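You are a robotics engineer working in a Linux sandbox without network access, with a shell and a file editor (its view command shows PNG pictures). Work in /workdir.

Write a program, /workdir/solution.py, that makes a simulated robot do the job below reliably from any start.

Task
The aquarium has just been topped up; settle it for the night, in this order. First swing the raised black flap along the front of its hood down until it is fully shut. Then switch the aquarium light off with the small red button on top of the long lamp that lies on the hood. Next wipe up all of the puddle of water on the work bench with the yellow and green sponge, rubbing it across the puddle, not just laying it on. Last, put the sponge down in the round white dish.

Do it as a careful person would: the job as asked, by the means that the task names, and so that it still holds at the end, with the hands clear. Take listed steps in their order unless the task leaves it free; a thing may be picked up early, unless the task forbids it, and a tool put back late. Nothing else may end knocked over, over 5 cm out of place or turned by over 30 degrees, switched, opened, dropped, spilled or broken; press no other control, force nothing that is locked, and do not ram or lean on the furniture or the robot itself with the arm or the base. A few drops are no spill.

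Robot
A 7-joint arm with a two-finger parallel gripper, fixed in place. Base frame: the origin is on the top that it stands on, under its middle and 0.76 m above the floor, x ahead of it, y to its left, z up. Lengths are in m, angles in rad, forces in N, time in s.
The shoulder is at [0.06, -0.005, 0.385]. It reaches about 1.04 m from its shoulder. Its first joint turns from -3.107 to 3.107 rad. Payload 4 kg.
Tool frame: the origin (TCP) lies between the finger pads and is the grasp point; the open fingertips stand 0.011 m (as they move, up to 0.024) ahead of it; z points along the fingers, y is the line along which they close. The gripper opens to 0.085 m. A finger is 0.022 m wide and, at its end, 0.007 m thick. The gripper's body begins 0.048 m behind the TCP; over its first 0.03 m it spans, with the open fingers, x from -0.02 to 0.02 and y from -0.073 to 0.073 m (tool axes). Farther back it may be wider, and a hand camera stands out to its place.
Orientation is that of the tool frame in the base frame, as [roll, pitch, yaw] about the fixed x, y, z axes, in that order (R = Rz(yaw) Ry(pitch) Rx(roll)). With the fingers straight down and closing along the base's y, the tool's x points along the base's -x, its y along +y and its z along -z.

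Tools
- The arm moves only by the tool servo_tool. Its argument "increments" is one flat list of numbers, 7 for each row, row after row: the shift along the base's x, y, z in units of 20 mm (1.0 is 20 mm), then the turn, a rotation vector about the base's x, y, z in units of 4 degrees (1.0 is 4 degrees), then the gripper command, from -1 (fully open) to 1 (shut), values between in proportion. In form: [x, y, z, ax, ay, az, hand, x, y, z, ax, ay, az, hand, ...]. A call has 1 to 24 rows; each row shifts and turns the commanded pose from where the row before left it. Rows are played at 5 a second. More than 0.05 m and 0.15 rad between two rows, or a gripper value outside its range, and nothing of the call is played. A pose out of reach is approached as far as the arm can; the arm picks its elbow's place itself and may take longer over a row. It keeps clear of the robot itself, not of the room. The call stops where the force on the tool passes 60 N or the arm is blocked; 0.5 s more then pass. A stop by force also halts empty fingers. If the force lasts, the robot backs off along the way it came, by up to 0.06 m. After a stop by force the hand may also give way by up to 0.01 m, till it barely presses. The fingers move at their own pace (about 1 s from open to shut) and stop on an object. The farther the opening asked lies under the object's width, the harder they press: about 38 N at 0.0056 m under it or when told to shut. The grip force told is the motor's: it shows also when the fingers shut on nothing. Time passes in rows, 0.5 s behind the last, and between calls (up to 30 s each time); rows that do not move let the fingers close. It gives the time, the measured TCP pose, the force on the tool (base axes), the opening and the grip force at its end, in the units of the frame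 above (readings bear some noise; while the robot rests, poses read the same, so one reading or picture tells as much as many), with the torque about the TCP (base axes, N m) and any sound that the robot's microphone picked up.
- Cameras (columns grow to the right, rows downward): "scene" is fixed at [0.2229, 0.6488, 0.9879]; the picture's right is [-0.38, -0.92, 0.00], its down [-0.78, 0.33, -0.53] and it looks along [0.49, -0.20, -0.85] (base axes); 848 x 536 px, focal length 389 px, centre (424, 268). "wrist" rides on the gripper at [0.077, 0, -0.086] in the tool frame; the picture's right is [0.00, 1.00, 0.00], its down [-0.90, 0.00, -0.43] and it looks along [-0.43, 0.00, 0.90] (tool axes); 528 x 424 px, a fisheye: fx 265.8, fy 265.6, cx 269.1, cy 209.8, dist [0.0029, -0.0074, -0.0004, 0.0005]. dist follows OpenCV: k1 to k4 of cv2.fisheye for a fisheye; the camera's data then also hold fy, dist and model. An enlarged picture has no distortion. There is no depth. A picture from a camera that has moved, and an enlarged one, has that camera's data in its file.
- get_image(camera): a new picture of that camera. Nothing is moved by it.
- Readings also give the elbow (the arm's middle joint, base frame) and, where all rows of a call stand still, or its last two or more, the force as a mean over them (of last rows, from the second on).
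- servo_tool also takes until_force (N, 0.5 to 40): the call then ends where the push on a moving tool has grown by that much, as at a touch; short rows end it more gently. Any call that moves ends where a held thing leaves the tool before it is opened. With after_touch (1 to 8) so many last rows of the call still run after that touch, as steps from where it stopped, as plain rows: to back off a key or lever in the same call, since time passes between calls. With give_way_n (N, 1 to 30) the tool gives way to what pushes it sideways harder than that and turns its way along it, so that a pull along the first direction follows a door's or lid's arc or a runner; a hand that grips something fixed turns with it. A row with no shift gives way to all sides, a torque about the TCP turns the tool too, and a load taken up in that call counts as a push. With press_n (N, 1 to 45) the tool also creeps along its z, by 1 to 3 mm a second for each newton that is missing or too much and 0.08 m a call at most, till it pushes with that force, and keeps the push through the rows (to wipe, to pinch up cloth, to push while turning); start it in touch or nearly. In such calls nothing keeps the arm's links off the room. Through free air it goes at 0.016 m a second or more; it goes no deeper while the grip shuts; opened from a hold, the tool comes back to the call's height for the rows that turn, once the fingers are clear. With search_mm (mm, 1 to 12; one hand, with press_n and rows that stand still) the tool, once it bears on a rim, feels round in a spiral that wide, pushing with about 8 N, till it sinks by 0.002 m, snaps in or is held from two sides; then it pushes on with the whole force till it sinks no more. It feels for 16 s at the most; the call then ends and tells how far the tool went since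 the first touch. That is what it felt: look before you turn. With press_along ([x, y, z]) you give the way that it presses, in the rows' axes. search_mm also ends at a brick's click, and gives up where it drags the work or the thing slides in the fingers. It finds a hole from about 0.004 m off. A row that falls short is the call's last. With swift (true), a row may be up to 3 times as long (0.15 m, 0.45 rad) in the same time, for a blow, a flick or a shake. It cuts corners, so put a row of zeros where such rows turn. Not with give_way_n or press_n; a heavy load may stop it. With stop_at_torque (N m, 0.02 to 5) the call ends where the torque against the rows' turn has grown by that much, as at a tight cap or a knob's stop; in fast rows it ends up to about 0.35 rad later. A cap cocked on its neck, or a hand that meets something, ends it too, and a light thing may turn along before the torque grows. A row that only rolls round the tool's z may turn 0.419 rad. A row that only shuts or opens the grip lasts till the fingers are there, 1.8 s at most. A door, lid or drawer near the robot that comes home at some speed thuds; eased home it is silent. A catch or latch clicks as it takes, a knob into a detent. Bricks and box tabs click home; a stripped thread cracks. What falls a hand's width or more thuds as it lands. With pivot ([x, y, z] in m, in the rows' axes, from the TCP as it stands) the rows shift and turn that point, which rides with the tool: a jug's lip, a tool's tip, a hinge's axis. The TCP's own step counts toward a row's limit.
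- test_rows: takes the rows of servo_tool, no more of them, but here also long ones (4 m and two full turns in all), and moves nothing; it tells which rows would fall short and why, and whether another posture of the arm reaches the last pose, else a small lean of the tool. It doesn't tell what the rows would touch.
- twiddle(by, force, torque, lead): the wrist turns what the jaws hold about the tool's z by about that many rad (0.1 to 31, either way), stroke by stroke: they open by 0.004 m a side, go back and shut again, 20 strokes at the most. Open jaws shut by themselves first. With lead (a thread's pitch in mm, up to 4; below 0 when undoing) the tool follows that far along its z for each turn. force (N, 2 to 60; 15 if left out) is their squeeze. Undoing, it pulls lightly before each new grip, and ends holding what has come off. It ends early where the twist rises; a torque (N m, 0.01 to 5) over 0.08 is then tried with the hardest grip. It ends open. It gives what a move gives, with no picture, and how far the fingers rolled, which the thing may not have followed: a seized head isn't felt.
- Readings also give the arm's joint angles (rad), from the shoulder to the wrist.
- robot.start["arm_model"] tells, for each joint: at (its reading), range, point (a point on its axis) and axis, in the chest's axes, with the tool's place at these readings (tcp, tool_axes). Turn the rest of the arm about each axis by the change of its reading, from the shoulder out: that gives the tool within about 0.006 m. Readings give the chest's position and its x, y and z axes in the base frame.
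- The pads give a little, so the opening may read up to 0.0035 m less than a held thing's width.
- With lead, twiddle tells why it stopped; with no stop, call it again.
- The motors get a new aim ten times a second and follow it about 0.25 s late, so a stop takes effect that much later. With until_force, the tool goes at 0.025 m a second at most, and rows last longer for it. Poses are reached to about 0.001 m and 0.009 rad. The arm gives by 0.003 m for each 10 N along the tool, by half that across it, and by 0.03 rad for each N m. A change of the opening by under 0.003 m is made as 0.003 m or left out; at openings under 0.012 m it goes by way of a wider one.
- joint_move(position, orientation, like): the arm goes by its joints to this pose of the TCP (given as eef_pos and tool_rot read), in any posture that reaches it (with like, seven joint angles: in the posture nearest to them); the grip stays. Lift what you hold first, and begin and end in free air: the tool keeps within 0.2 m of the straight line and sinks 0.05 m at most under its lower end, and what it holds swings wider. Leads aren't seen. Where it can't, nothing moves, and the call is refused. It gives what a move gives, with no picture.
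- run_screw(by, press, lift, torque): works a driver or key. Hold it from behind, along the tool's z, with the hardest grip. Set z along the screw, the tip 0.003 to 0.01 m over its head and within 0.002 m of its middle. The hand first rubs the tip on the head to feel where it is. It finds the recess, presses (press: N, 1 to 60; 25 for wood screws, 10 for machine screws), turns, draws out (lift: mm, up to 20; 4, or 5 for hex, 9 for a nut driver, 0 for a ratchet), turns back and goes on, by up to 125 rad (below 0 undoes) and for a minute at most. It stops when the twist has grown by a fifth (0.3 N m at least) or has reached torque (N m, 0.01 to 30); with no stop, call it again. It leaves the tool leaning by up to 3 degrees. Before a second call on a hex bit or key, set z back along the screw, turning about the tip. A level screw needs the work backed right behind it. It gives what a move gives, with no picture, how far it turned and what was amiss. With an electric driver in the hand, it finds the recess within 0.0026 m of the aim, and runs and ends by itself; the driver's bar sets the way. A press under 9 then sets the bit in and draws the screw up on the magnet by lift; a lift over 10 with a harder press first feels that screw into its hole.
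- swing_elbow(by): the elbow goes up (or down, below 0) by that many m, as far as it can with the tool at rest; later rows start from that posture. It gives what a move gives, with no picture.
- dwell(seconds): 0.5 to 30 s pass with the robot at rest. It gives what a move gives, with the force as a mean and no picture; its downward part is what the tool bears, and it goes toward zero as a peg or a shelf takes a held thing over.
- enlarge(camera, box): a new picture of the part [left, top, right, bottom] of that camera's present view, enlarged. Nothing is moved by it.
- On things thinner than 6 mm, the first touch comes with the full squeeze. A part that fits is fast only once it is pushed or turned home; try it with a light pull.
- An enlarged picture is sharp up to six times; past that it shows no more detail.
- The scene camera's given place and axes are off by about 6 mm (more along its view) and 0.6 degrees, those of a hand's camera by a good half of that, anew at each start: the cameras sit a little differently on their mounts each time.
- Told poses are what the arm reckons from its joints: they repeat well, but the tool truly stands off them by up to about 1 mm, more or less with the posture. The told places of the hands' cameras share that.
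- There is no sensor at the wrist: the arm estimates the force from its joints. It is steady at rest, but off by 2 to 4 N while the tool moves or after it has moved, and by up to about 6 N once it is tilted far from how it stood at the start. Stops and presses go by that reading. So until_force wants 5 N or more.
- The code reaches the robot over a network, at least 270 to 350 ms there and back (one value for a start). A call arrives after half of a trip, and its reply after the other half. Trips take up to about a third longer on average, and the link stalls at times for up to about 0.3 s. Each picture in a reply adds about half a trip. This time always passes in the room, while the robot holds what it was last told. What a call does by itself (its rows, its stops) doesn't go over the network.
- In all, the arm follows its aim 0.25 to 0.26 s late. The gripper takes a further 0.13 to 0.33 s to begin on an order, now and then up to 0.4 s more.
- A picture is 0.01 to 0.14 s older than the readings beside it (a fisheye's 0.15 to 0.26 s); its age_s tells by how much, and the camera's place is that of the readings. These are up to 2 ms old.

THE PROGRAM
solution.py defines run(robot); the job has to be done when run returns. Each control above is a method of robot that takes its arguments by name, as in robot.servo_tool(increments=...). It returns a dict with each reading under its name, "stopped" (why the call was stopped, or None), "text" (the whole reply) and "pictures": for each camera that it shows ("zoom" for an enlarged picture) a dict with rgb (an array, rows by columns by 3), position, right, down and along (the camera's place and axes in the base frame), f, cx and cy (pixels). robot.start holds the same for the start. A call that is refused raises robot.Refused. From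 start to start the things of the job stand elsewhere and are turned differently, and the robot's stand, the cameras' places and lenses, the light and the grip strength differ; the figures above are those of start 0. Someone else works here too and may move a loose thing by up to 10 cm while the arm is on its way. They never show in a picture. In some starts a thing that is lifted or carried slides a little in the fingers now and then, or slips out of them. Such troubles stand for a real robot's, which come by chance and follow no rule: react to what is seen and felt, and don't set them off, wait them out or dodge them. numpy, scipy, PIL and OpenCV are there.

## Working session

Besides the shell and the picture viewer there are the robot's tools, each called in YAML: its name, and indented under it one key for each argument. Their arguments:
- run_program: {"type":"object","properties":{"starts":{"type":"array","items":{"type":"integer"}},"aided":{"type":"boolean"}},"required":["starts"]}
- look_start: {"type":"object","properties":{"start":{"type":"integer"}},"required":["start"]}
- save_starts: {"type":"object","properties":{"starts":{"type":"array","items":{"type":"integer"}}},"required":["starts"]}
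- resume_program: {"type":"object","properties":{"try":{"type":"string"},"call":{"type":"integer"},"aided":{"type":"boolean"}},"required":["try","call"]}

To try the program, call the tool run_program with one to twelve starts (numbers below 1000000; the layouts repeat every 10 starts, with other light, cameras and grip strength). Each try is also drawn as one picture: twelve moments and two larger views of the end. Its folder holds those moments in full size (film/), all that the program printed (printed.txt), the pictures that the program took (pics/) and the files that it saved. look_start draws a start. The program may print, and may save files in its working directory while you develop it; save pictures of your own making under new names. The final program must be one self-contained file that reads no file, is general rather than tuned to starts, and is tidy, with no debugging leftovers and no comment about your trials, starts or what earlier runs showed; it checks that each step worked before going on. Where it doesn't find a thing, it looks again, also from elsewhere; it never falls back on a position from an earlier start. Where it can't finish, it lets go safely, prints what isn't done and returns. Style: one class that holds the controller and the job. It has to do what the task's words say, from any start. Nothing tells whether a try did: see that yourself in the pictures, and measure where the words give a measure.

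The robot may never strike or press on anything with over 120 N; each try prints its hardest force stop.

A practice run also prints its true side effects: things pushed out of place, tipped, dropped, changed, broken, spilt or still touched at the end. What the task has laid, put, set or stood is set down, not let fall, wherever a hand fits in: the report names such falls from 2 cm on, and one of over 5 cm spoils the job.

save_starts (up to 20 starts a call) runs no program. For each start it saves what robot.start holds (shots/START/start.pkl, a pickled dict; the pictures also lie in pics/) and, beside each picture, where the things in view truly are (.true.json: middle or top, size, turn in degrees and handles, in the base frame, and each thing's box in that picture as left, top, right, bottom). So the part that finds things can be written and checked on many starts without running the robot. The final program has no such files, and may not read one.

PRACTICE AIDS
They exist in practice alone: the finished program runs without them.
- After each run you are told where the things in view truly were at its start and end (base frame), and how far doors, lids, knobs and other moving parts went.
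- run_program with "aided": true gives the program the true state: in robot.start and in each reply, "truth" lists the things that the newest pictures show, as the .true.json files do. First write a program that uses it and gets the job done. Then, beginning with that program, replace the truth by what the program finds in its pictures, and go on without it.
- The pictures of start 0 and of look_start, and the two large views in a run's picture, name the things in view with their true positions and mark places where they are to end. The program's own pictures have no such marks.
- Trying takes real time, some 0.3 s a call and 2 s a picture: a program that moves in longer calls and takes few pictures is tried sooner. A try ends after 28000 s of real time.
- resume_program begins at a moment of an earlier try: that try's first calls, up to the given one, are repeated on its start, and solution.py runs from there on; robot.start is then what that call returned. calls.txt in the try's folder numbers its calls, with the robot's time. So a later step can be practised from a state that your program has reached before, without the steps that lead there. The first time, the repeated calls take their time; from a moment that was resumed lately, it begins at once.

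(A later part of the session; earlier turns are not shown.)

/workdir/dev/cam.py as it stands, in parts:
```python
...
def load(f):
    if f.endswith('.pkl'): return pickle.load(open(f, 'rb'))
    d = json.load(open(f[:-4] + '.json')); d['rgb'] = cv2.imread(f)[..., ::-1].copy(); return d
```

```bash
cd /workdir; cat dev/bench.py dev/tail.py
```

```text
    # ------------------------------------------------------------------ seeing the bench

    def plan(self, pic, height, centre=None, half=0.5):
        """The picture laid on a level grid: its points, and the logarithms of red, green and blue there."""
        if centre is None:
            centre = np.array(pic["position"]) + np.array(pic["along"]) * 0.7 * pic["position"][2]
        steps = np.arange(-half, half, self.CELL)
        x, y = np.meshgrid(centre[0] + steps, centre[1] + steps)
        points = np.dstack([x, y, np.full(x.shape, height)])
        return points, cv2.split(np.log(blur(self.sample(pic, pic["rgb"], points), 1.0) + 4))

    def cells(self, points, places):
        """The column and row of a grid at which these places lie."""
        return np.clip(np.rint((places - points[0, 0])[..., :2] / self.CELL), 0, len(points) - 1).astype(np.int32)

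    def enclosed(self, points, outline):
        return cv2.fillPoly(np.zeros(points.shape[:2], np.uint8), [self.cells(points, outline)], 1) > 0

    @staticmethod
    def tints(r, g, b):
        """Blueness, which water and sheen raise on wood, and greenness, which they leave alone."""
        return b - r, g - 0.65 * r - 0.35 * b

    def wood_tints(self, pic, centre):
        """The blueness and greenness of the bench round a thing that lies on it."""
        points, (r, g, b) = self.plan(pic, 0.0, centre, 0.1)
        blue, green = self.tints(r, g, b)
        ring = (np.abs(np.linalg.norm((points - centre) * FLAT, axis=2) - 0.08) < 0.02) & (blue < -0.25) & (g > 3.9)
        return np.median(blue[ring]), np.median(green[ring])

    def bare(self, r, g, b):
        """Where a grid shows nothing but the bench's wood, wet or dry."""
        blue, green = self.tints(r, g, b)
        return (np.abs(blur(green, 1.0) - self.wood[1]) < 0.04) & (np.abs(blue - self.wood[0] - 0.1) < 0.3) & (g > 3.7)

    def free_bench(self, pic, centre, puddle=None):
        """A function that tells which of some places lie on bench where nothing but the sponge or water is."""
        points, colours = self.plan(pic, 0.0, centre, 0.2)
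        free = self.bare(*colours) | grown((self.tints(*colours)[1] > 0.15) & (colours[1] > 4.1), 4)
        if puddle is not None:
            free |= self.enclosed(points, puddle)
        free = grown(grown(free, 2), -2)
        return lambda places: free.T[tuple(self.cells(points, places).T)]

    def find_sponge(self, pic, height):
        """The middle and the long direction of the sponge's top, if that lies at about this height."""
        points, (r, g, b) = self.plan(pic, height)
        blue, green = self.tints(r, g, b)
        for face in (g - r > 0.1, blue < -0.9):
            found = []
            for blob in blobs(face & (green > 0.15), 600, 2600):
                middle, sides, angle = cv2.minAreaRect(points[blob][:, :2].astype(np.float32))
                misfit = np.abs(np.log(np.sort(sides)[::-1] / self.SPONGE[:2])).max()
                if misfit < 0.3 and blob.sum() * self.CELL ** 2 > 0.8 * sides[0] * sides[1]:
                    length = heading(np.radians(angle if sides[0] > sides[1] else angle + 90))
                    found.append((misfit, np.array([*middle, height]), length))
            if found:
                return min(found, key=lambda f: f[0])[1:]
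        return None

    def find_dish(self, pic, least, centre=None):
        """The middle of a white round of the dish's size, of whose rim at least this share shows."""
        points, (r, g, b) = self.plan(pic, self.DISH_HEIGHT, centre, 0.5 if centre is None else 0.2)
        blue, green = self.tints(r, g, b)
        white = (blue > self.wood[0] + 0.33) & (green < 0.12) & (g > 4.2)
        steps = np.arange(-42, 43) * self.CELL
        score = np.zeros(white.shape)
        for scale in (0.94, 1.0, 1.06):
            beyond = np.hypot(*np.meshgrid(steps, steps)) - self.DISH_RADIUS * scale
            inner, outer = np.abs(beyond + 0.007) < 0.005, np.abs(beyond - 0.007) < 0.005
            rim = cv2.filter2D(white.astype(np.float32), -1, inner / inner.sum() - outer / outer.sum())
            score = np.maximum(score, blur(rim, 1.0))
        best = np.unravel_index(score.argmax(), score.shape)
        self.note('   dish score', score[best])  # DEV
        return points[best] * FLAT if score[best] > least else None

    def find_puddle(self, pic, centre=None):
        """The outline of the patch of wood whose blueness drops sharply on all sides, or None."""
        points, (r, g, b) = self.plan(pic, 0.0, centre, 0.4 if centre is None else 0.11)
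        bare = grown(self.bare(r, g, b), -2)
        blue = np.where(bare, blur(b - r, 0.8), np.nan)
        spokes = np.array([heading(angle) for angle in np.radians(np.arange(0, 360, 15))])
        radii = np.arange(4, 40)
        du, dv = np.rint(spokes.T[:2, :, None] * radii).astype(int)
        v, u = np.mgrid[40:len(blue) - 40:3, 40:len(blue) - 40:3].reshape(2, -1)
        roomy = blur(bare, 12)[v, u] > 0.7
        if not roomy.any():
            return None
        v, u = v[roomy], u[roomy]
        profiles = blue[v[:, None, None] + dv, u[:, None, None] + du]
        drops = np.nan_to_num(profiles[..., :-4] - profiles[..., 4:])
        score = np.sort(drops.max(2), axis=1)[:, 3:12].mean(1)
        best = score.argmax()
        reach = median_filter(radii[2 + drops[best].argmax(1)], 5, mode="wrap") * self.CELL
        self.note('   puddle score', score[best], score[np.hypot(v - v[best], u - u[best]) > 30].max(initial=0))  # DEV
        return points[v[best], u[best]] + spokes * reach[:, None] if score[best] > 0.055 else None

    def water_left(self, before, after, puddle):
        """The places of the puddle that look as they did before, and still greyer than the wood round them."""
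        points, old = self.plan(before, 0.0, puddle.mean(0), 0.11)
        new = self.plan(after, 0.0, puddle.mean(0), 0.11)[1]
        inside = self.enclosed(points, puddle)
        seen = grown(self.bare(*new), -2)
        ring = grown(inside, 12) & ~grown(inside, 4) & seen
        core = grown(inside, -3) & seen
        require(core.sum() > 0.3 * inside.sum() and ring.any(), "the place of the puddle could not be seen")
        was, now = blur(old[2] - old[0], 1.0), blur(new[2] - new[0], 1.0)
        was -= np.median((was - now)[ring])
        dry = blur(now * ring, 8) / np.maximum(blur(ring, 8), 1e-6)
        contrast = max(np.median((was - dry)[core]), 0.06)
        wet = grown(inside, 2) & seen & (was - now < 0.4 * contrast) & (now - dry > 0.55 * contrast)
        self.note('   water: seen', core.sum() / grown(inside, -3).sum(), 'contrast', contrast, 'change', np.median((was - now)[core]), 'wet', wet.sum())  # DEV
        return points[sum(blobs(wet, 12, wet.size), np.zeros(wet.shape)) > 0]

    def search(self, finder, what):
        """Tries a finder on views of the bench from above, and takes them from further places as needed."""
        azimuth = bearing(self.hood_point(0.1, 0.06, 0.0) - self.shoulder)
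        for view in ((0.0, 0.45), (-0.5, 0.4), (0.5, 0.4), (-0.25, 0.28), (0.25, 0.28), (-1.1, 0.45), (1.1, 0.45)):
            if view not in self.overviews:
                self.rise(0.2)
                self.swing(self.around(azimuth + view[0], 0.4, view[1]), heading(azimuth + view[0]), 0.1)
                self.overviews[view] = self.picture()
            found = finder(self.overviews[view])
            if found is not None:
                return found
        raise RuntimeError(f"the {what} was not found")

    def view_from_above(self, place, height):
        out = self.outward(place)
        self.rise(min(height, 0.15))
        self.swing(self.around(bearing(out), max((place - self.shoulder) @ out, 0.31), height), out, 0.0)
        return self.picture()

    def confirm_puddle(self, overview):
        """The puddle's outline and the picture from close by that shows it where the overview does."""
        rough = self.find_puddle(overview)
        if rough is None:
            return None
        pic = self.view_from_above(rough.mean(0), 0.2)
        outline = self.find_puddle(pic, rough.mean(0))
        return None if outline is None else (outline, pic)

    # ------------------------------------------------------------------ sponge and puddle

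    def holding(self):
        return 0.0 < self.opening <= self.PINCH and self.state["grip_force"] > 2.5 and self.state["finger_gap"] > 0.015

    def choose_facing(self, pic, place, facings, height):
        """Of these ways for the hand to face over a place, a reachable one with free bench under its camera."""
        free, out = self.free_bench(pic, place), self.outward(place)

        def cost(facing):
            side = np.cross(UP, facing)
            under = np.array([place + facing * x + side * y for x in np.linspace(0.08, 0.14, 7) for y in np.linspace(-0.04, 0.04, 9)])
            low = np.linalg.norm((under - self.dish) * FLAT, axis=1) < self.DISH_RADIUS + 0.02
            return (wrap(bearing(facing) - bearing(out)) / 4) ** 2 - np.mean(free(under) | low)

        for facing in sorted(facings, key=cost):
            way = self.arc_to(place * FLAT + UP * max(self.CARRY, height + 0.05), facing, self.LEAN)
            if facing @ out > -0.75 and self.can_follow(way + [(place * FLAT + UP * height, way[-1][1])]):
                return facing
        return None

    def sight_sponge(self, pic):
        """Finds the sponge on the bench or, a little higher, in the dish."""
        raised = self.find_sponge(pic, self.SPONGE[2] + self.SEAT_IN_DISH)
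        if raised is not None and self.dish is not None and np.linalg.norm(raised[0] * FLAT - self.dish) < self.DISH_RADIUS:
            return raised
        return self.find_sponge(pic, self.SPONGE[2])

    def close_in_on_sponge(self, pic, middle, length):
        """Brings the open fingers down astride the sponge; False if it is no longer where it was seen."""
        facing = self.choose_facing(pic, middle, [length, -length], middle[2])
        if facing is None:
            skewed = [heading(bearing(length) + half + skew) for half in (0, np.pi) for skew in (-0.35, 0.35)]
            facing = self.choose_facing(pic, middle, skewed, middle[2])
        require(facing is not None, "the sponge lies out of reach")
        self.swing(middle * FLAT + UP * max(self.CARRY, middle[2] + 0.07), facing, self.LEAN)
        seen = self.find_sponge(self.picture(), middle[2])
        if seen is None or np.linalg.norm(seen[0] - middle) > 0.025 or abs(seen[1] @ length) < 0.97:
            return False
        middle, axes = seen[0], hand_axes(facing, self.LEAN)
        self.move(middle + UP * 0.05, axes)
        self.move(middle, axes, step=0.005, until_force=8)
        seen = self.find_sponge(self.picture(), middle[2])
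        return self.tcp[2] < middle[2] + 0.012 and (seen is None or np.linalg.norm(seen[0] - middle) < 0.015)

    def take_sponge(self):
        for _ in range(6):
            self.set_fingers(self.WIDEST)
            pic = self.view_from_above(self.sponge, 0.25)
            seen = self.sight_sponge(pic)
            if seen is None:
                self.overviews = {}
                self.sponge = self.search(self.sight_sponge, "sponge")[0]
                continue
            self.sponge = seen[0]
            if self.close_in_on_sponge(pic, *seen):
                self.set_fingers(self.PINCH)
                self.rise(self.CARRY)
                if self.holding():
                    return
        raise RuntimeError("the sponge could not be picked up")

    def carry(self, position, facing):
        """Carries the sponge there; if it slips out on the way, notes where that was and returns False."""
        self.rise(self.CARRY)
        if self.holding():
            self.swing(position, facing, self.LEAN)
        self.sponge = self.tcp
        return self.holding()

    def lookout(self, puddle):
        """A low pose beside the puddle from which the sponge in the hand does not hide it."""
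        azimuth = bearing(puddle.mean(0) - self.shoulder)
        radius = max(np.linalg.norm((puddle.mean(0) - self.shoulder) * FLAT), 0.27)
        side = np.copysign(1.0, wrap(bearing(self.tcp - self.shoulder) - azimuth))
        for turn in (side * 0.16 / radius, -side * 0.16 / radius):
            pose = self.around(azimuth + turn, radius, self.CARRY), heading(azimuth + turn)
            if self.can_follow(self.arc_to(*pose, self.LEAN)):
                return pose
        raise RuntimeError("there is no room beside the puddle")

    def strokes(self, wet, facing, free):
        """Points to rub through, there and back in overlapping lanes, and by how much they overrun the water."""
        across, axes = np.cross(UP, facing), hand_axes(facing, self.LEAN)
        sole = np.array([facing * x + across * y for x in np.linspace(-0.04, 0.04, 7) for y in np.linspace(-0.025, 0.025, 7)])
        depth, width = wet @ facing, wet @ across
        spread, half = max(np.ptp(depth) / 2 - 0.028, 0.008), np.ptp(width) / 2
        middle = facing * (depth.min() + depth.max()) / 2 + across * (width.min() + width.max()) / 2
        lanes = [middle + facing * offset for offset in np.linspace(-spread, spread, int(spread / 0.02) + 2)]

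        def room(way):
            runs = np.arange(0.0, half + 0.035, 0.005)
            fits = [all(free(lane + way * run + sole).mean() > 0.85 and self.clears_plate(lane + way * run + UP * 0.03, axes)
                        for lane in lanes) for run in runs]
            return np.cumprod(fits).sum() * 0.005 - 0.005

        (far, way), (near, _) = sorted(((room(way), way) for way in (across, -across)), key=lambda r: r[0])
        points = [lane + way * run for lane in lanes for run in (-near, far, -near)]
        return points, (2 * far + near) / 3 - half

    def rub(self, wet, free):
        out = bearing(self.outward(wet.mean(0)))
        options = [(*self.strokes(wet, heading(out + roll), free), roll) for roll in np.radians(np.arange(-90, 91, 15))]
        for points, overrun, roll in sorted(options, key=lambda o: 0.005 * abs(o[2]) - o[1]):
            facing = heading(out + roll)
            axes = hand_axes(facing, self.LEAN)
            way = self.arc_to(points[0] + UP * self.CARRY, facing, self.LEAN)
            if self.can_follow(way[-1:] + [(point + UP * 0.03, axes) for point in points]):
                break
        else:
            raise RuntimeError("the puddle lies out of reach")
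        self.note('   strokes', np.round(points, 3)[:, :2].tolist(), 'overrun', overrun, 'roll', roll)  # DEV
        if not self.carry(points[0] + UP * self.CARRY, facing):
            return
        self.move(points[0] + UP * 0.06, axes)
        self.move(points[0] + UP * 0.024, axes, step=0.004, until_force=6)
        for point in points[1:]:
            if not self.holding():
                break
            self.move(point + UP * self.tcp[2], axes, step=0.01, press_n=8, press_along=[0, 0, -1])
        self.sponge = self.tcp

    def wipe_puddle(self):
        self.sponge = self.search(self.sight_sponge, "sponge")[0]
        self.wood = self.wood_tints(list(self.overviews.values())[-1], self.sponge)
        self.dish = self.search(lambda pic: self.find_dish(pic, 0.7), "dish")
        puddle, close_up = self.search(self.confirm_puddle, "puddle")
        free = self.free_bench(close_up, puddle.mean(0), puddle)
        self.take_sponge()
        lookout, before, wet = self.lookout(puddle), None, puddle
        for _ in range(8):
            if not self.holding():
                self.take_sponge()
            if not self.carry(*lookout):
                continue
            if before is None:
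                before = self.picture()
            else:
                wet = self.water_left(before, self.picture(), puddle)
                if not len(wet):
                    return
            self.rub(wet, free)
        raise RuntimeError("some water still shows")

    def let_go(self):
        self.set_fingers(0.075)
        self.move(self.tcp + UP * 0.05, step=0.015)
        self.opening = self.WIDEST
        self.rise(0.2)

    def hover_over_dish(self):
        """Carries the sponge over the dish, following it if it has been moved; False if that fails."""
        for _ in range(4):
            out = bearing(self.outward(self.dish))
            facings = [heading(out + roll) for roll in np.radians(np.arange(-135, 136, 15))]
            facing = self.choose_facing(next(iter(self.overviews.values())), self.dish, facings, 0.05)
            require(facing is not None, "the dish stands out of reach")
            if not self.carry(self.dish + UP * self.CARRY, facing):
                return False
            seen = self.find_dish(self.picture(), 0.45, self.dish)
            if seen is None:
                self.overviews = {}
                self.dish = self.search(lambda pic: self.find_dish(pic, 0.6), "dish")
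                continue
            shift, self.dish = np.linalg.norm(seen - self.dish), seen
            if shift < 0.02:
                return self.carry(self.dish + UP * self.CARRY, facing)
        return False

    def sponge_in_dish(self):
        pic = self.view_from_above(self.dish, 0.25)
        dish = self.find_dish(pic, 0.5, self.dish)
        if dish is not None:
            self.dish = dish
        seen = self.sight_sponge(pic)
        return dish is not None and seen is not None and np.linalg.norm(seen[0] * FLAT - dish) < 0.025

    def put_sponge_away(self):
        for _ in range(5):
            if not self.holding():
                self.take_sponge()
            if not self.hover_over_dish():
                continue
            self.move(self.dish + UP * 0.03, step=0.004, until_force=6)
            if self.holding() and self.tcp[2] > self.DISH_HEIGHT + self.SPONGE[2] - 0.012:
                continue
            self.let_go()
            if self.sponge_in_dish():
                return
        raise RuntimeError("the sponge did not come to lie in the dish")

    # ------------------------------------------------------------------ the job

    def stand_down(self):
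        """Sets down what the hand holds, in the dish if that can be done, and lifts the hand clear."""
        try:
            if self.holding():
                self.put_sponge_away()
        except (RuntimeError, self.robot.Refused):
            if self.holding():
                self.move(self.tcp * FLAT + UP * 0.025, step=0.005, until_force=6)
                self.let_go()
        self.move(self.tcp + UP * 0.08)

    def run(self):
        steps = [("shut the flap", self.shut_flap), ("switch the light off", self.switch_light_off),
                 ("wipe up the puddle", self.wipe_puddle), ("put the sponge in the dish", self.put_sponge_away)]
        for index, (_, step) in enumerate(steps):
            try:
                step()
            except (RuntimeError, self.robot.Refused) as trouble:
                print(f"Stopped because {trouble}. Not done: {', '.join(name for name, _ in steps[index:])}.")
                self.stand_down()
                return
        print("Flap shut, light off, puddle wiped up, sponge in the dish.")


def run(robot):
    AquariumKeeper(robot).run()
```

```bash
cd /workdir; cat dev/debug.py; cat dev/sum.py; python3 dev/sum.py 018; ls runs | tail -30
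```

```text
class Debug(AquariumKeeper):
    def play(self, rows, **options):
        ok = super().play(rows, **options)
        t = self.state
        extra = [l[:150] for l in t['text'].split('\n') if l.startswith(('heard', 'out of')) or 'short' in l]
        self.note('servo', len(rows), options, 't', t['clock'], 'p', t['eef_pos'], 'F', t['ft_force'], 'gap', t['finger_gap'], t['grip_force'], 'q', np.round(t['joint angles'], 2), (t['stopped'] or '')[:110], extra)
        return ok

    def note(self, *a):
        with open('log.txt', 'a') as f:
            print(*a, file=f)

    def __getattribute__(self, name):
        v = super().__getattribute__(name)
        if name in ('unfold', 'find_tank', 'find_button', 'find_hood', 'tap', 'tank_brightness', 'lower_flap', 'shut_flap', 'switch_light_off', 'find_sponge', 'find_dish', 'take_sponge', 'rub', 'set_down', 'wipe_puddle', 'put_sponge_away', 'choose_facing', 'can_follow', 'lookout', 'sponge_in_dish', 'hover_over_dish', 'close_in_on_sponge', 'water_left'):
            def w(*a, **k):
                r = v(*a, **k)
                np.set_printoptions(precision=4, suppress=True, linewidth=250)
                self.note('==', name, '->', ' '.join(str(r).split())[:200], 't', self.state['clock'], 'q', np.round(self.state['joint angles'], 2) if name == 'unfold' else '')
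                return r
            return w
        return v
import sys,re,glob
for r in sorted(glob.glob('/workdir/runs/%s_start*'%sys.argv[1])):
    L=open(r+'/log.txt').read().split('\n')
    g=lambda p:[m.groups() if len(m.groups())>1 else m.group(1) for l in L for m in [re.search(p,l)] if m]
    f=lambda v,n=2:' '.join(str(round(float(x),n)) for x in v)
    br=[float(x) for x in g(r'tank_brightness -> (\S+)')]
    print(r.split('/')[-1],'| tap',' '.join('None' if x=='None' else str(round(float(x)*1000)) for x in g(r'== tap -> (\S+)')),'| light',f([b/br[0] for b in br[1:]]),'| pud',f(g(r'puddle score (\S+)')),'/',f(g(r'puddle score \S+ (\S+)')[:1]),'| dish',f(g(r'dish score (\S+)')),
      '| closein',''.join(x[0] for x in g(r'close_in_on_sponge -> (\S+)')),'takes',len(g(r'(== take_sponge)')),'| water',[(round(float(a),2),round(float(b),2),c) for a,b,c in g(r'seen (\S+) contrast (\S+) change \S+ wet (\S+)')],'| over',f(g(r'overrun (\S+)'),3),'| indish',''.join(x[0] for x in g(r'sponge_in_dish -> (\S+)')),'| cf',''.join(x[0] for x in g(r'can_follow -> (\S+)')))
    for l in L:
        if l.startswith('servo') and ('out of' in l or 'short' in l or ('stopped' in l and 'as much as' not in l)): print('     ',l[:30],l[l.index(' q ['):][:230])
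018_start109 | tap -2 -51 2 | light 0.45 | pud 0.15 0.17 / 0.05 | dish 0.92 0.72 0.84 | closein T takes 1 | water [(1.0, 0.24, '0')] | over 0.023 | indish T | cf TTFTT
018_start119 | tap -2 -51 1 | light 0.46 | pud 0.14 0.17 / 0.05 | dish 0.93 0.69 0.91 | closein T takes 1 | water [(1.0, 0.23, '0')] | over 0.023 | indish T | cf TTTT
018_start123 | tap -3 -51 1 | light 0.43 | pud 0.15 0.17 / 0.06 | dish 0.92 0.71 0.84 | closein T takes 1 | water [(1.0, 0.23, '0')] | over 0.021 | indish T | cf TTTT
018_start124 | tap 0 -51 1 | light 0.48 | pud 0.11 0.12 / 0.06 | dish 0.91 0.7 0.79 | closein T takes 1 | water [(1.0, 0.17, '0')] | over 0.034 | indish T | cf TTTT
018_start126 | tap 3 -52 1 | light 0.45 | pud 0.13 0.14 / 0.05 | dish 0.94 0.71 0.9 | closein T takes 1 | water [(1.0, 0.19, '0')] | over 0.033 | indish T | cf TTTT
018_start131 | tap -3 -51 1 | light 0.47 | pud 0.12 0.14 / 0.04 | dish 0.92 0.68 0.89 | closein T takes 1 | water [(1.0, 0.19, '0')] | over 0.032 | indish T | cf TTTT
010_start3
010_start5
011_start2
011_start24
012_start0
012_start2
012_start3
012_start4
013_start0
013_start2
013_start3
014_start3
015_start101
015_start104
015_start105
015_start106
015_start107
015_start108
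015_start109
015_start110
015_start112
015_start113
016_start109
017_start109
018_start109
018_start119
018_start123
018_start124
018_start126
018_start131
```

```bash
cd /workdir; cut -c1-260 runs/018_start109/log.txt; cat runs/018_start109/calls.txt | cut -c1-100 | head -90
```

```text
== find_tank -> 1.2019485674668902 t 0.0 q 
== unfold -> None t 8.8 q [ 1.13  0.04 -0.16  1.58  0.    0.7   0.01]
servo 1 {} t 9.8 p [0.212, 0.5354, 0.5808] F [-0.3, 0.9, -2.1] gap 0.0851 0.1 q [ 1.13  0.04 -0.16  1.57  0.    0.7   0.01]  []
servo 3 {} t 11.8 p [0.3161, 0.4965, 0.5789] F [-1.1, 0.6, -0.6] gap 0.0851 0.0 q [ 1.    0.05 -0.08  1.57 -0.02  0.71  0.04]  []
== find_button -> [0.439 0.6617 0.3831] t 11.8 q 
== find_hood -> (array([0.0017, 1. , 0. ]), array([-1. , 0.0017, 0. ])) t 11.8 q 
servo 4 {} t 14.2 p [0.3193, 0.5517, 0.505] F [-1.0, 0.6, -1.1] gap 0.0851 0.0 q [ 0.74  0.32 -0.28  1.4  -0.37  0.87  0.75]  []
servo 3 {} t 16.1 p [0.4191, 0.601, 0.4716] F [-0.5, -0.7, -1.9] gap 0.0851 0.1 q [ 0.71  0.59 -0.26  1.09 -0.35  0.95  0.81]  []
== find_button -> [0.438 0.6604 0.3847] t 16.1 q 
== find_hood -> (array([0.0006, 1. , 0. ]), array([-1. , 0.0006, 0. ])) t 16.1 q 
servo 2 {} t 18.5 p [0.409, 0.6572, 0.4583] F [0.2, 0.3, -1.4] gap 0.0 16.4 q [ 0.88  0.74 -0.18  0.8  -0.23  1.11  0.64]  []
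servo 2 {} t 19.7 p [0.4091, 0.657, 0.4588] F [-0.1, 0.6, -1.1] gap 0.0 24.5 q [ 0.88  0.73 -0.18  0.8  -0.23  1.11  0.64]  []
servo 1 {} t 20.9 p [0.4101, 0.6555, 0.4265] F [0.0, 1.1, -1.6] gap 0.0 24.2 q [ 0.85  0.73 -0.2   0.92 -0.24  0.99  0.68]  []
servo 14 {'until_force': 7} t 24.0 p [0.4102, 0.6564, 0.4075] F [0.6, -1.1, -0.8] gap 0.0 25.0 q [ 0.85  0.74 -0.21  0.96 -0.24  0.95  0.7 ] stopped in row 11: the force on the tool changed by as much as was asked; the commanded pose now lies on the r []
servo 2 {} t 25.2 p [0.4103, 0.6565, 0.4582] F [0.4, 0.3, -1.2] gap 0.0 24.4 q [ 0.87  0.74 -0.19  0.79 -0.22  1.12  0.64]  []
== tap -> -0.0023726178024039953 t 25.2 q 
servo 3 {} t 26.8 p [0.3536, 0.6483, 0.454] F [0.0, -0.4, -1.8] gap 0.03 0.0 q [ 1.01  0.64 -0.12  0.95 -0.1   1.06  0.53]  []
servo 9 {'until_force': 8} t 29.4 p [0.3567, 0.6489, 0.4103] F [-0.4, -0.4, -0.6] gap 0.03 0.1 q [ 1.    0.65 -0.14  1.06 -0.1   0.93  0.55]  []
servo 22 {'until_force': 15} t 34.6 p [0.3008, 0.648, 0.3679] F [0.5, -0.1, -0.1] gap 0.03 0.4 q [1.52 0.56 0.26 1.48 0.38 0.49 0.09]  []
servo 17 {'until_force': 10} t 38.8 p [0.2772, 0.6479, 0.3665] F [-0.8, -0.1, -1.2] gap 0.03 0.0 q [1.59 0.56 0.3  1.51 0.41 0.48 0.02]  ['heard: thud']
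servo 1 {} t 39.9 p [0.2695, 0.6482, 0.3804] F [-0.4, 0.8, -1.9] gap 0.03 0.0 q [1.6  0.54 0.29 1.49 0.41 0.53 0.02]  []
servo 2 {} t 41.1 p [0.2692, 0.6475, 0.455] F [-0.1, 1.0, -1.3] gap 0.03 0.0 q [1.57 0.48 0.26 1.33 0.34 0.73 0.15]  []
== lower_flap -> None t 41.1 q 
servo 6 {} t 43.1 p [0.3381, 0.4608, 0.5062] F [-1.2, 2.2, -1.6] gap 0.0847 0.1 q [ 0.68  0.16 -0.07  1.62 -0.66  0.92  1.12]  []
servo 6 {} t 45.6 p [0.3078, 0.6575, 0.4353] F [0.0, -0.9, 0.0] gap 0.0 21.3 q [ 1.1   0.58  0.01  1.14 -0.35  0.9   0.63]  []
servo 2 {} t 46.9 p [0.3082, 0.6566, 0.4339] F [0.9, 0.1, -0.4] gap 0.0 21.1 q [ 1.1   0.58  0.01  1.15 -0.35  0.89  0.64]  []
servo 2 {} t 48.2 p [0.3084, 0.656, 0.3736] F [-0.4, 1.4, -0.5] gap 0.0 21.9 q [ 1.08  0.61 -0.03  1.29 -0.38  0.73  0.69]  []
servo 11 {'until_force': 8} t 50.9 p [0.3076, 0.6563, 0.3594] F [0.6, -0.6, 0.5] gap 0.0 23.9 q [ 1.08  0.62 -0.02  1.32 -0.4   0.68  0.72] stopped in row 9: the force on the tool changed by as much as was asked; the commanded pose now lies on the ro []
servo 2 {} t 52.5 p [0.3081, 0.6564, 0.4342] F [-0.6, -0.3, -1.0] gap 0.0 21.4 q [ 1.09  0.58  0.    1.15 -0.36  0.89  0.64]  []
== tap -> -0.051099999999999986 t 52.5 q 
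== shut_flap -> None t 52.5 q 
servo 6 {} t 54.7 p [0.3378, 0.46, 0.5056] F [-0.2, 0.8, -0.1] gap 0.0851 0.1 q [ 0.65  0.16 -0.1   1.61 -0.64  0.92  1.1 ]  []
== tank_brightness -> 150.7593536376953 t 54.7 q 
servo 6 {} t 57.3 p [0.4387, 0.6563, 0.4604] F [0.1, -0.5, -1.4] gap 0.0 27.6 q [ 0.9   0.79  0.02  0.68 -0.41  1.2   0.74]  []
servo 2 {} t 58.5 p [0.4388, 0.6562, 0.4605] F [0.1, -0.1, -1.3] gap 0.0 27.0 q [ 0.9   0.78  0.02  0.69 -0.42  1.2   0.74]  []
servo 1 {} t 60.4 p [0.4379, 0.6562, 0.4283] F [0.4, 0.6, -2.0] gap 0.0 27.2 q [ 0.91  0.78  0.01  0.79 -0.41  1.11  0.77]  []
servo 12 {'until_force': 10} t 63.4 p [0.4383, 0.6558, 0.4122] F [0.0, -0.7, 2.4] gap 0.0 23.6 q [ 0.89  0.77 -0.01  0.87 -0.42  1.03  0.8 ] stopped in row 11: the force on the tool changed by as much as was asked; the commanded pose now lies on the r ['heard:
servo 2 {} t 64.6 p [0.437, 0.6564, 0.4572] F [-1.2, -0.2, -0.8] gap 0.0 26.9 q [ 0.91  0.79  0.01  0.67 -0.39  1.21  0.72]  []
== tap -> 0.0017000000000000348 t 64.6 q 
servo 6 {} t 67.4 p [0.3391, 0.4607, 0.5049] F [-0.4, 0.7, -0.8] gap 0.0851 0.0 q [ 0.62  0.17 -0.14  1.61 -0.63  0.92  1.09]  []
== tank_brightness -> 67.95260620117188 t 67.4 q 
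== switch_light_off -> None t 67.4 q 
servo 6 {} t 70.0 p [0.2154, 0.3656, 0.4507] F [-0.7, -0.6, 0.0] gap 0.0851 0.0 q [ 1.27  0.12  0.12  1.59 -0.02  1.32  0.04]  []
== find_sponge -> (array([0.3301, 0.1712, 0.052 ]), array([0.9864, 0.1644, 0. ])) t 70.0 q 
== find_sponge -> (array([0.3335, 0.1606, 0.032 ]), array([0.9872, 0.1592, 0. ])) t 70.0 q 
   dish score 0.9248751997947693
== find_dish -> [0.4666 0.1908 0. ] t 70.0 q 
   puddle score 0.14617272 0.04889228
servo 8 {} t 73.1 p [0.1994, 0.2744, 0.1995] F [1.3, 0.5, -0.2] gap 0.0851 0.0 q [ 1.19  0.36  0.12  2.24 -0.08  0.55  0.11]  []
   puddle score 0.16605794 0.0
servo 2 {} t 74.8 p [0.1996, 0.2749, 0.1996] F [1.1, 0.1, 0.0] gap 0.0851 0.1 q [ 1.19  0.36  0.12  2.24 -0.08  0.55  0.11]  []
servo 6 {} t 77.1 p [0.3333, 0.1602, 0.2505] F [-0.6, 1.5, -0.7] gap 0.0851 0.0 q [ 0.8   0.25  0.34  2.16 -0.12  0.74  0.16]  []
== find_sponge -> (array([0.3388, 0.1635, 0.052 ]), array([0.9874, 0.158 , 0. ])) t 77.1 q 
== find_sponge -> (array([0.3347, 0.1608, 0.032 ]), array([0.9878, 0.156 , 0. ])) t 77.1 q 
== can_follow -> True t 77.1 q 
== choose_facing -> [0.9878 0.156 0. ] t 77.1 q 
servo 5 {} t 79.8 p [0.3341, 0.1609, 0.1036] F [-0.5, 0.7, -0.8] gap 0.0851 0.0 q [ 0.66  0.75  0.29  2.05 -0.43  0.67  0.11]  []
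== find_sponge -> (array([0.3356, 0.1616, 0.032 ]), array([0.9889, 0.1483, 0. ])) t 79.8 q 
servo 1 {} t 81.4 p [0.3358, 0.1619, 0.0831] F [0.3, 0.4, 0.5] gap 0.0851 0.1 q [ 0.64  0.8   0.26  2.05 -0.45  0.62  0.13]  []
servo 11 {'until_force': 8} t 84.5 p [0.3362, 0.1615, 0.0324] F [0.5, 0.0, 0.3] gap 0.0851 0.1 q [ 0.58  0.92  0.19  2.03 -0.5   0.5   0.18]  []
== find_sponge -> (array([0.3376, 0.161 , 0.032 ]), array([0.9874, 0.158 , 0. ])) t 84.5 q 
== close_in_on_sponge -> True t 84.5 q 
servo 2 {} t 87.1 p [0.337, 0.1621, 0.0352] F [-0.2, -1.1, 5.8] gap 0.0385 9.3 q [ 0.58  0.92  0.19  2.03 -0.49  0.51  0.18]  []
servo 2 {} t 88.5 p [0.3362, 0.1621, 0.1029] F [-0.1, -1.0, -1.2] gap 0.0377 7.0 q [ 0.66  0.75  0.3   2.05 -0.44  0.68  0.14]  []
== take_sponge -> None t 88.5 q 
== can_follow -> True t 88.5 q 
== lookout -> (array([0.2941, 0.136 , 0.105 ]), array([0.8549, 0.5188, 0. ])) t 88.5 q 
servo 4 {} t 90.5 p [0.2938, 0.1361, 0.1045] F [0.8, -1.0, -0.7] gap 0.0377 6.3 q [ 0.71  0.7   0.25  2.19 -0.28  0.55  0.31]  []
== can_follow -> False t 90.5 q 
== can_follow -> True t 90.5 q 
   strokes [[0.191, 0.146], [0.141, 0.282], [0.191, 0.146], [0.214, 0.154], [0.164, 0.29], [0.214, 0.154]] overrun 0.02319378056892281 roll -0.7853981633974483
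servo 3 {} t 93.1 p [0.192, 0.1454, 0.1047] F [2.6, 0.1, -1.3] gap 0.0377 5.9 q [ 0.78  0.66  0.12  2.45 -0.5   0.32  0.17]  []
servo 2 {} t 94.5 p [0.191, 0.1456, 0.0594] F [-0.2, -0.8, -0.6] gap 0.0377 7.1 q [ 0.69  0.83 -0.01  2.44 -0.55  0.16  0.22]  []
servo 9 {'until_force': 6} t 96.8 p [0.191, 0.1458, 0.0397] F [0.3, -1.1, 1.8] gap 0.0381 6.8 q [ 0.65  0.9  -0.06  2.43 -0.56  0.08  0.23] stopped in row 7: the force on the tool changed by as much as was asked; the commanded pose now lies on the ro []
servo 15 {'press_n': 8, 'press_along': [0, 0, -1]} t 100.6 p [0.1425, 0.2794, 0.0331] F [3.1, -4.9, 5.9] gap 0.0385 9.0 q [ 1.12  0.9   0.03  2.19 -0.68  0.31 -0.08]  []
servo 15 {'press_n': 8, 'press_along': [0, 0, -1]} t 104.5 p [0.1913, 0.1512, 0.0314] F [-2.3, 4.3, 7.2] gap 0.0385 9.8 q [ 0.62  0.93 -0.1   2.42 -0.53  0.04  0.2 ]  []
servo 3 {'press_n': 8, 'press_along': [0, 0, -1]} t 105.9 p [0.2108, 0.1511, 0.0313] F [-5.1, -0.4, 8.8] gap 0.0385 8.6 q [ 0.65  0.92 -0.01  2.36 -0.5   0.15  0.21]  []
servo 15 {'press_n': 8, 'press_along': [0, 0, -1]} t 109.8 p [0.1684, 0.2884, 0.0312] F [2.0, -5.2, 6.7] gap 0.0385 9.7 q [ 1.11  0.91  0.08  2.12 -0.6   0.38 -0.12]  []
servo 15 {'press_n': 8, 'press_along': [0, 0, -1]} t 113.7 p [0.2139, 0.1604, 0.0314] F [-0.9, 4.5, 8.2] gap 0.0385 9.4 q [ 0.64  0.91 -0.04  2.35 -0.48  0.13  0.18]  []
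== rub -> None t 113.7 q 
servo 2 {} t 114.9 p [0.2145, 0.1577, 0.103] F [0.5, -1.3, -1.6] gap 0.0377 6.2 q [ 0.74  0.67  0.11  2.37 -0.42  0.38  0.11]  []
servo 3 {} t 117.1 p [0.2932, 0.1362, 0.1042] F [0.4, 1.2, -0.5] gap 0.0377 6.1 q [ 0.67  0.7   0.19  2.19 -0.22  0.53  0.24]  []
   water: seen 1.0 contrast 0.23527549 change 0.22797486 wet 0
== water_left -> [] t 117.1 q 
== wipe_puddle -> None t 117.1 q 
== can_follow -> True t 117.1 q 
== choose_facing -> [0.7571 0.6533 0. ] t 117.1 q 
servo 6 {} t 120.0 p [0.4672, 0.1904, 0.1046] F [1.6, -0.1, -0.8] gap 0.0377 6.6 q [ 0.6   0.9   0.22  1.56 -0.12  0.95  0.35]  []
   dish score 0.720191478729248
== find_dish -> [0.4686 0.1928 0. ] t 120.0 q 
servo 1 {} t 121.6 p [0.4677, 0.1929, 0.1049] F [-0.3, -0.9, -1.5] gap 0.0377 6.7 q [ 0.61  0.9   0.21  1.56 -0.12  0.95  0.35]  []
== hover_over_dish -> True t 121.6 q 
servo 19 {'until_force': 6} t 125.7 p [0.4688, 0.1932, 0.0504] F [1.2, -0.2, 0.2] gap 0.0377 7.1 q [ 0.59  1.01  0.19  1.55 -0.13  0.85  0.35] stopped in row 17: the force on the tool changed by as much as was asked; the commanded pose now lies on the r []
servo 2 {} t 127.7 p [0.4686, 0.1933, 0.0493] F [0.7, -0.6, -1.4] gap 0.0747 0.1 q [ 0.59  1.01  0.19  1.55 -0.13  0.85  0.35]  []
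servo 4 {} t 129.3 p [0.4677, 0.1928, 0.0994] F [1.0, 1.0, -2.1] gap 0.0747 0.0 q [ 0.6   0.91  0.2   1.56 -0.11  0.94  0.34]  []
servo 3 {} t 130.9 p [0.4685, 0.1926, 0.2001] F [1.1, 0.6, -2.3] gap 0.0851 0.1 q [ 0.6   0.74  0.21  1.51 -0.08  1.15  0.33]  []
servo 3 {} t 132.3 p [0.4679, 0.1938, 0.2499] F [1.9, -0.9, -0.5] gap 0.0851 0.0 q [ 0.62  0.51  0.26  1.74 -0.16  0.91  0.15]  []
   dish score 0.8438215255737305
== find_dish -> [0.4666 0.1928 0. ] t 132.3 q 
== find_sponge -> (array([0.4654, 0.1925, 0.052 ]), array([0.7071, 0.7071, 0. ])) t 132.3 q 
== sponge_in_dish -> True t 132.3 q 
== put_sponge_away -> None t 132.3 q 
1 8.8 s joint_move
2 9.8 s servo_tool
3 10.1 s get_image
4 11.8 s servo_tool
5 12.2 s get_image
6 14.2 s servo_tool
7 14.5 s get_image
8 16.1 s servo_tool
9 16.4 s get_image
10 18.5 s servo_tool
11 19.7 s servo_tool
12 20.9 s servo_tool
13 24.0 s servo_tool
14 25.2 s servo_tool
15 26.8 s servo_tool
16 29.4 s servo_tool
17 34.6 s servo_tool
18 38.8 s servo_tool
19 39.9 s servo_tool
20 41.1 s servo_tool
21 43.1 s servo_tool
22 43.5 s get_image
23 45.6 s servo_tool
24 46.9 s servo_tool
25 48.2 s servo_tool
26 50.9 s servo_tool
27 52.5 s servo_tool
28 54.7 s servo_tool
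29 55.1 s get_image
30 57.3 s servo_tool
31 58.5 s servo_tool
32 60.4 s servo_tool
33 63.4 s servo_tool
34 64.6 s servo_tool
35 67.4 s servo_tool
36 67.8 s get_image
37 70.0 s servo_tool
38 70.3 s get_image
39 73.1 s servo_tool
40 73.4 s get_image
41 74.8 s servo_tool
42 77.1 s servo_tool
43 77.4 s get_image
44 78.0 s test_rows
45 79.8 s servo_tool
46 80.1 s get_image
47 81.4 s servo_tool
48 84.5 s servo_tool
49 84.9 s get_image
50 87.1 s servo_tool
51 88.5 s servo_tool
52 88.8 s test_rows
53 90.5 s servo_tool
54 90.9 s get_image
55 91.4 s test_rows
56 91.7 s test_rows
57 93.1 s servo_tool
58 94.5 s servo_tool
59 96.8 s servo_tool
60 100.6 s servo_tool
61 104.5 s servo_tool
62 105.9 s servo_tool
63 109.8 s servo_tool
64 113.7 s servo_tool
65 114.9 s servo_tool
66 117.1 s servo_tool
67 117.4 s get_image
68 117.9 s test_rows
69 120.0 s servo_tool
70 120.4 s get_image
71 121.6 s servo_tool
72 125.7 s servo_tool
73 127.7 s servo_tool
74 129.3 s servo_tool
75 130.9 s servo_tool
76 132.3 s servo_tool
77 132.7 s get_image
```

```bash
cd /workdir; cat dev/ex4.py dev/ex5.py; for r in runs/018_* runs/015_*; do echo $r $(grep -o "q \[[^]]*\]" $r/log.txt | head -22 | awk '{gsub(/[\[\]q]/,""); print $2}' | sort -n | tail -1) $(grep -c heard $r/log.txt); done; grep -h heard runs/018_*/log.txt | grep -o "\['heard.*" | sort | uniq -c
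```

```text
def run(robot):
    import pickle
    robot.start.setdefault("arm_model", {'point': [[0, 0, 0], [0.06, 0, 0]]})
    robot.start.setdefault("chest position", np.array([0, 0, 0.385]))
    k = Debug(robot); k.shoulder = np.array([0.06, 0, 0.385])
    P = np.array([0.18, 0.225, 0.0])
    def zoom(name):
        pic = k.picture(); u, v = k.pixel(pic, P)
        box = [int(max(u - 60, 0)), int(max(v - 50, 0)), int(min(u + 60, 527)), int(min(v + 50, 423))]
        z = robot.enlarge(camera='wrist', box=box)['pictures']['zoom']
        pickle.dump(z, open(name + '.pkl', 'wb')); cv2.imwrite(name + '.png', z['rgb'][..., ::-1])
    k.set_fingers(0.0)
    k.swing(np.array([0.4634, 0.1887, 0.13]), np.array([0.7607, 0.6491, 0]), k.LEAN); zoom('z0')
    k.swing(np.array([0.36, 0.17, 0.11]), heading(0.7), k.LEAN); zoom('z1')
    k.swing(np.array([0.25, 0.19, 0.08]), heading(0.7), k.LEAN); zoom('z2')
    k.swing(np.array([0.18, 0.24, 0.14]), heading(1.1), k.LEAN); zoom('z3')


def run(robot):
    robot.start.setdefault("arm_model", {'point': [[0, 0, 0], [0.06, 0, 0]]})
    k = Debug(robot); k.shoulder = np.array([0.06, 0, 0.385]); k.opening = 0.03
    for d in ([1,0,0],[-1,0,0],[0,1,0],[0,-1,0],[0,0,1],[0,0,-1],[2,0,1],[0.2,0,0]):
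        print(d, robot.test_rows(increments=[*d,0,0,0,0.3])['text'][:200])
    for d in ([1,0,0],[-1,0,0],[0,1,0],[0,-1,0],[0,0,1],[0,0,-1]):
        print('rot', d, robot.test_rows(increments=[0,0,0,*d,0.3])['text'][:100])
    try:
        k.state = robot.swing_elbow(by=-0.03); print(k.state['joint angles'], k.state['elbow'])
    except robot.Refused as e: print('refused', e)
    try:
        k.state = robot.joint_move(position=(k.tcp + [0.0, 0, 0.1]).tolist(), orientation=k.state['tool_rot'], like=[1.4, 0.5, 0, 1.5, 1.0, 0.7, 0]); print(k.state['joint angles'], k.state['elbow'])
    except robot.Refused as e: print('refused', e)
runs/018_start109 0.74 2
runs/018_start119 0.75 2
runs/018_start123 0.74 2
runs/018_start124 0.84 2
runs/018_start126 0.8 2
runs/018_start131 0.8 2
runs/015_start101 0.8 2
runs/015_start104 0.86 2
runs/015_start105 0.78 2
runs/015_start106 0.78 2
runs/015_start107 0.82 2
runs/015_start108 0.86 2
runs/015_start109 0.74 1
runs/015_start110 0.8 2
runs/015_start112 0.86 2
runs/015_start113 0.75 2
      6 ['heard: click']
      6 ['heard: thud']
```

```bash
cd /workdir; cat dev/util.py; python3 - <<'E'
import json,glob
for s in range(10):
    seen={}
    for f in sorted(glob.glob(f'shots/{s}/pics/*.true.json')):
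        d=json.load(open(f))
        for t in (d if isinstance(d,list) else d.get('things',d)):
            seen[t.get('name')]=t
    if s==0: print(json.dumps(list(seen.values()))[:2500])
    print(s, ' | '.join(f"{n[:18]} {[round(x,2) for x in (t.get('middle') or t.get('top'))]} {t.get('turn','')}" for n,t in seen.items()))
E
```

```text
import sys; sys.path.insert(0,'/workdir/dev')
from cam import *; from mont import mont
np.set_printoptions(precision=3,suppress=True,linewidth=200)
UP=np.array([0,0,1.])
def truth(s):
    T={}
    for k in (s%10,s):
        for c in ('wrist','scene'):
            for t in json.load(open(f'/workdir/shots/{k}/pics/000_{c}.true.json'))['things']: T[t['name']]=t
    a=np.array(T['feeding flap']['axis']);a/=np.linalg.norm(a);n=np.array([-a[1],a[0],0]);B=np.array(T['strip light button']['centre'])
    return T,B,a,n
[{"name": "feeding flap", "centre": [0.876, 0.365, 0.373], "handles": [[0.876, 0.369, 0.414]], "moves": "turns", "axis": [0.71, 0.71, 0.0], "pivot": [0.881, 0.364, 0.333], "now": 85.0, "shut_open": [0.0, 100.0], "box": [289, 322, 392, 408]}, {"name": "strip light button", "centre": [0.814, 0.192, 0.385], "handles": [[0.814, 0.192, 0.388]], "moves": "slides", "axis": [0.0, 0.0, -1.0], "now": -0.0, "shut_open": [0.0, 0.003], "box": [276, 377, 287, 384]}, {"name": "sponge", "centre": [0.391, -0.08, 0.016], "corners": [[0.445, -0.074, 0.003], [0.406, -0.028, 0.003], [0.338, -0.086, 0.017], [0.376, -0.132, 0.003]], "top_z": 0.032, "box": [138, 85, 188, 135]}, {"name": "plastic dish", "centre": [0.502, -0.163, 0.025], "size": [0.132, 0.129, 0.051], "yaw": -135.0, "tilt": 0, "foot_top_z": [0.0, 0.051], "box": [108, 131, 159, 187]}, {"name": "red goldfish", "centre": [0.74, 0.272, 0.302], "size": [0.068, 0.023, 0.03], "yaw": 49.0, "tilt":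 0, "foot_top_z": [0.287, 0.317], "box": [312, 314, 335, 331]}]Traceback (most recent call last):
  File "<stdin>", line 9, in <module>
  File "<stdin>", line 9, in <genexpr>
TypeError: 'NoneType' object is not iterable
```

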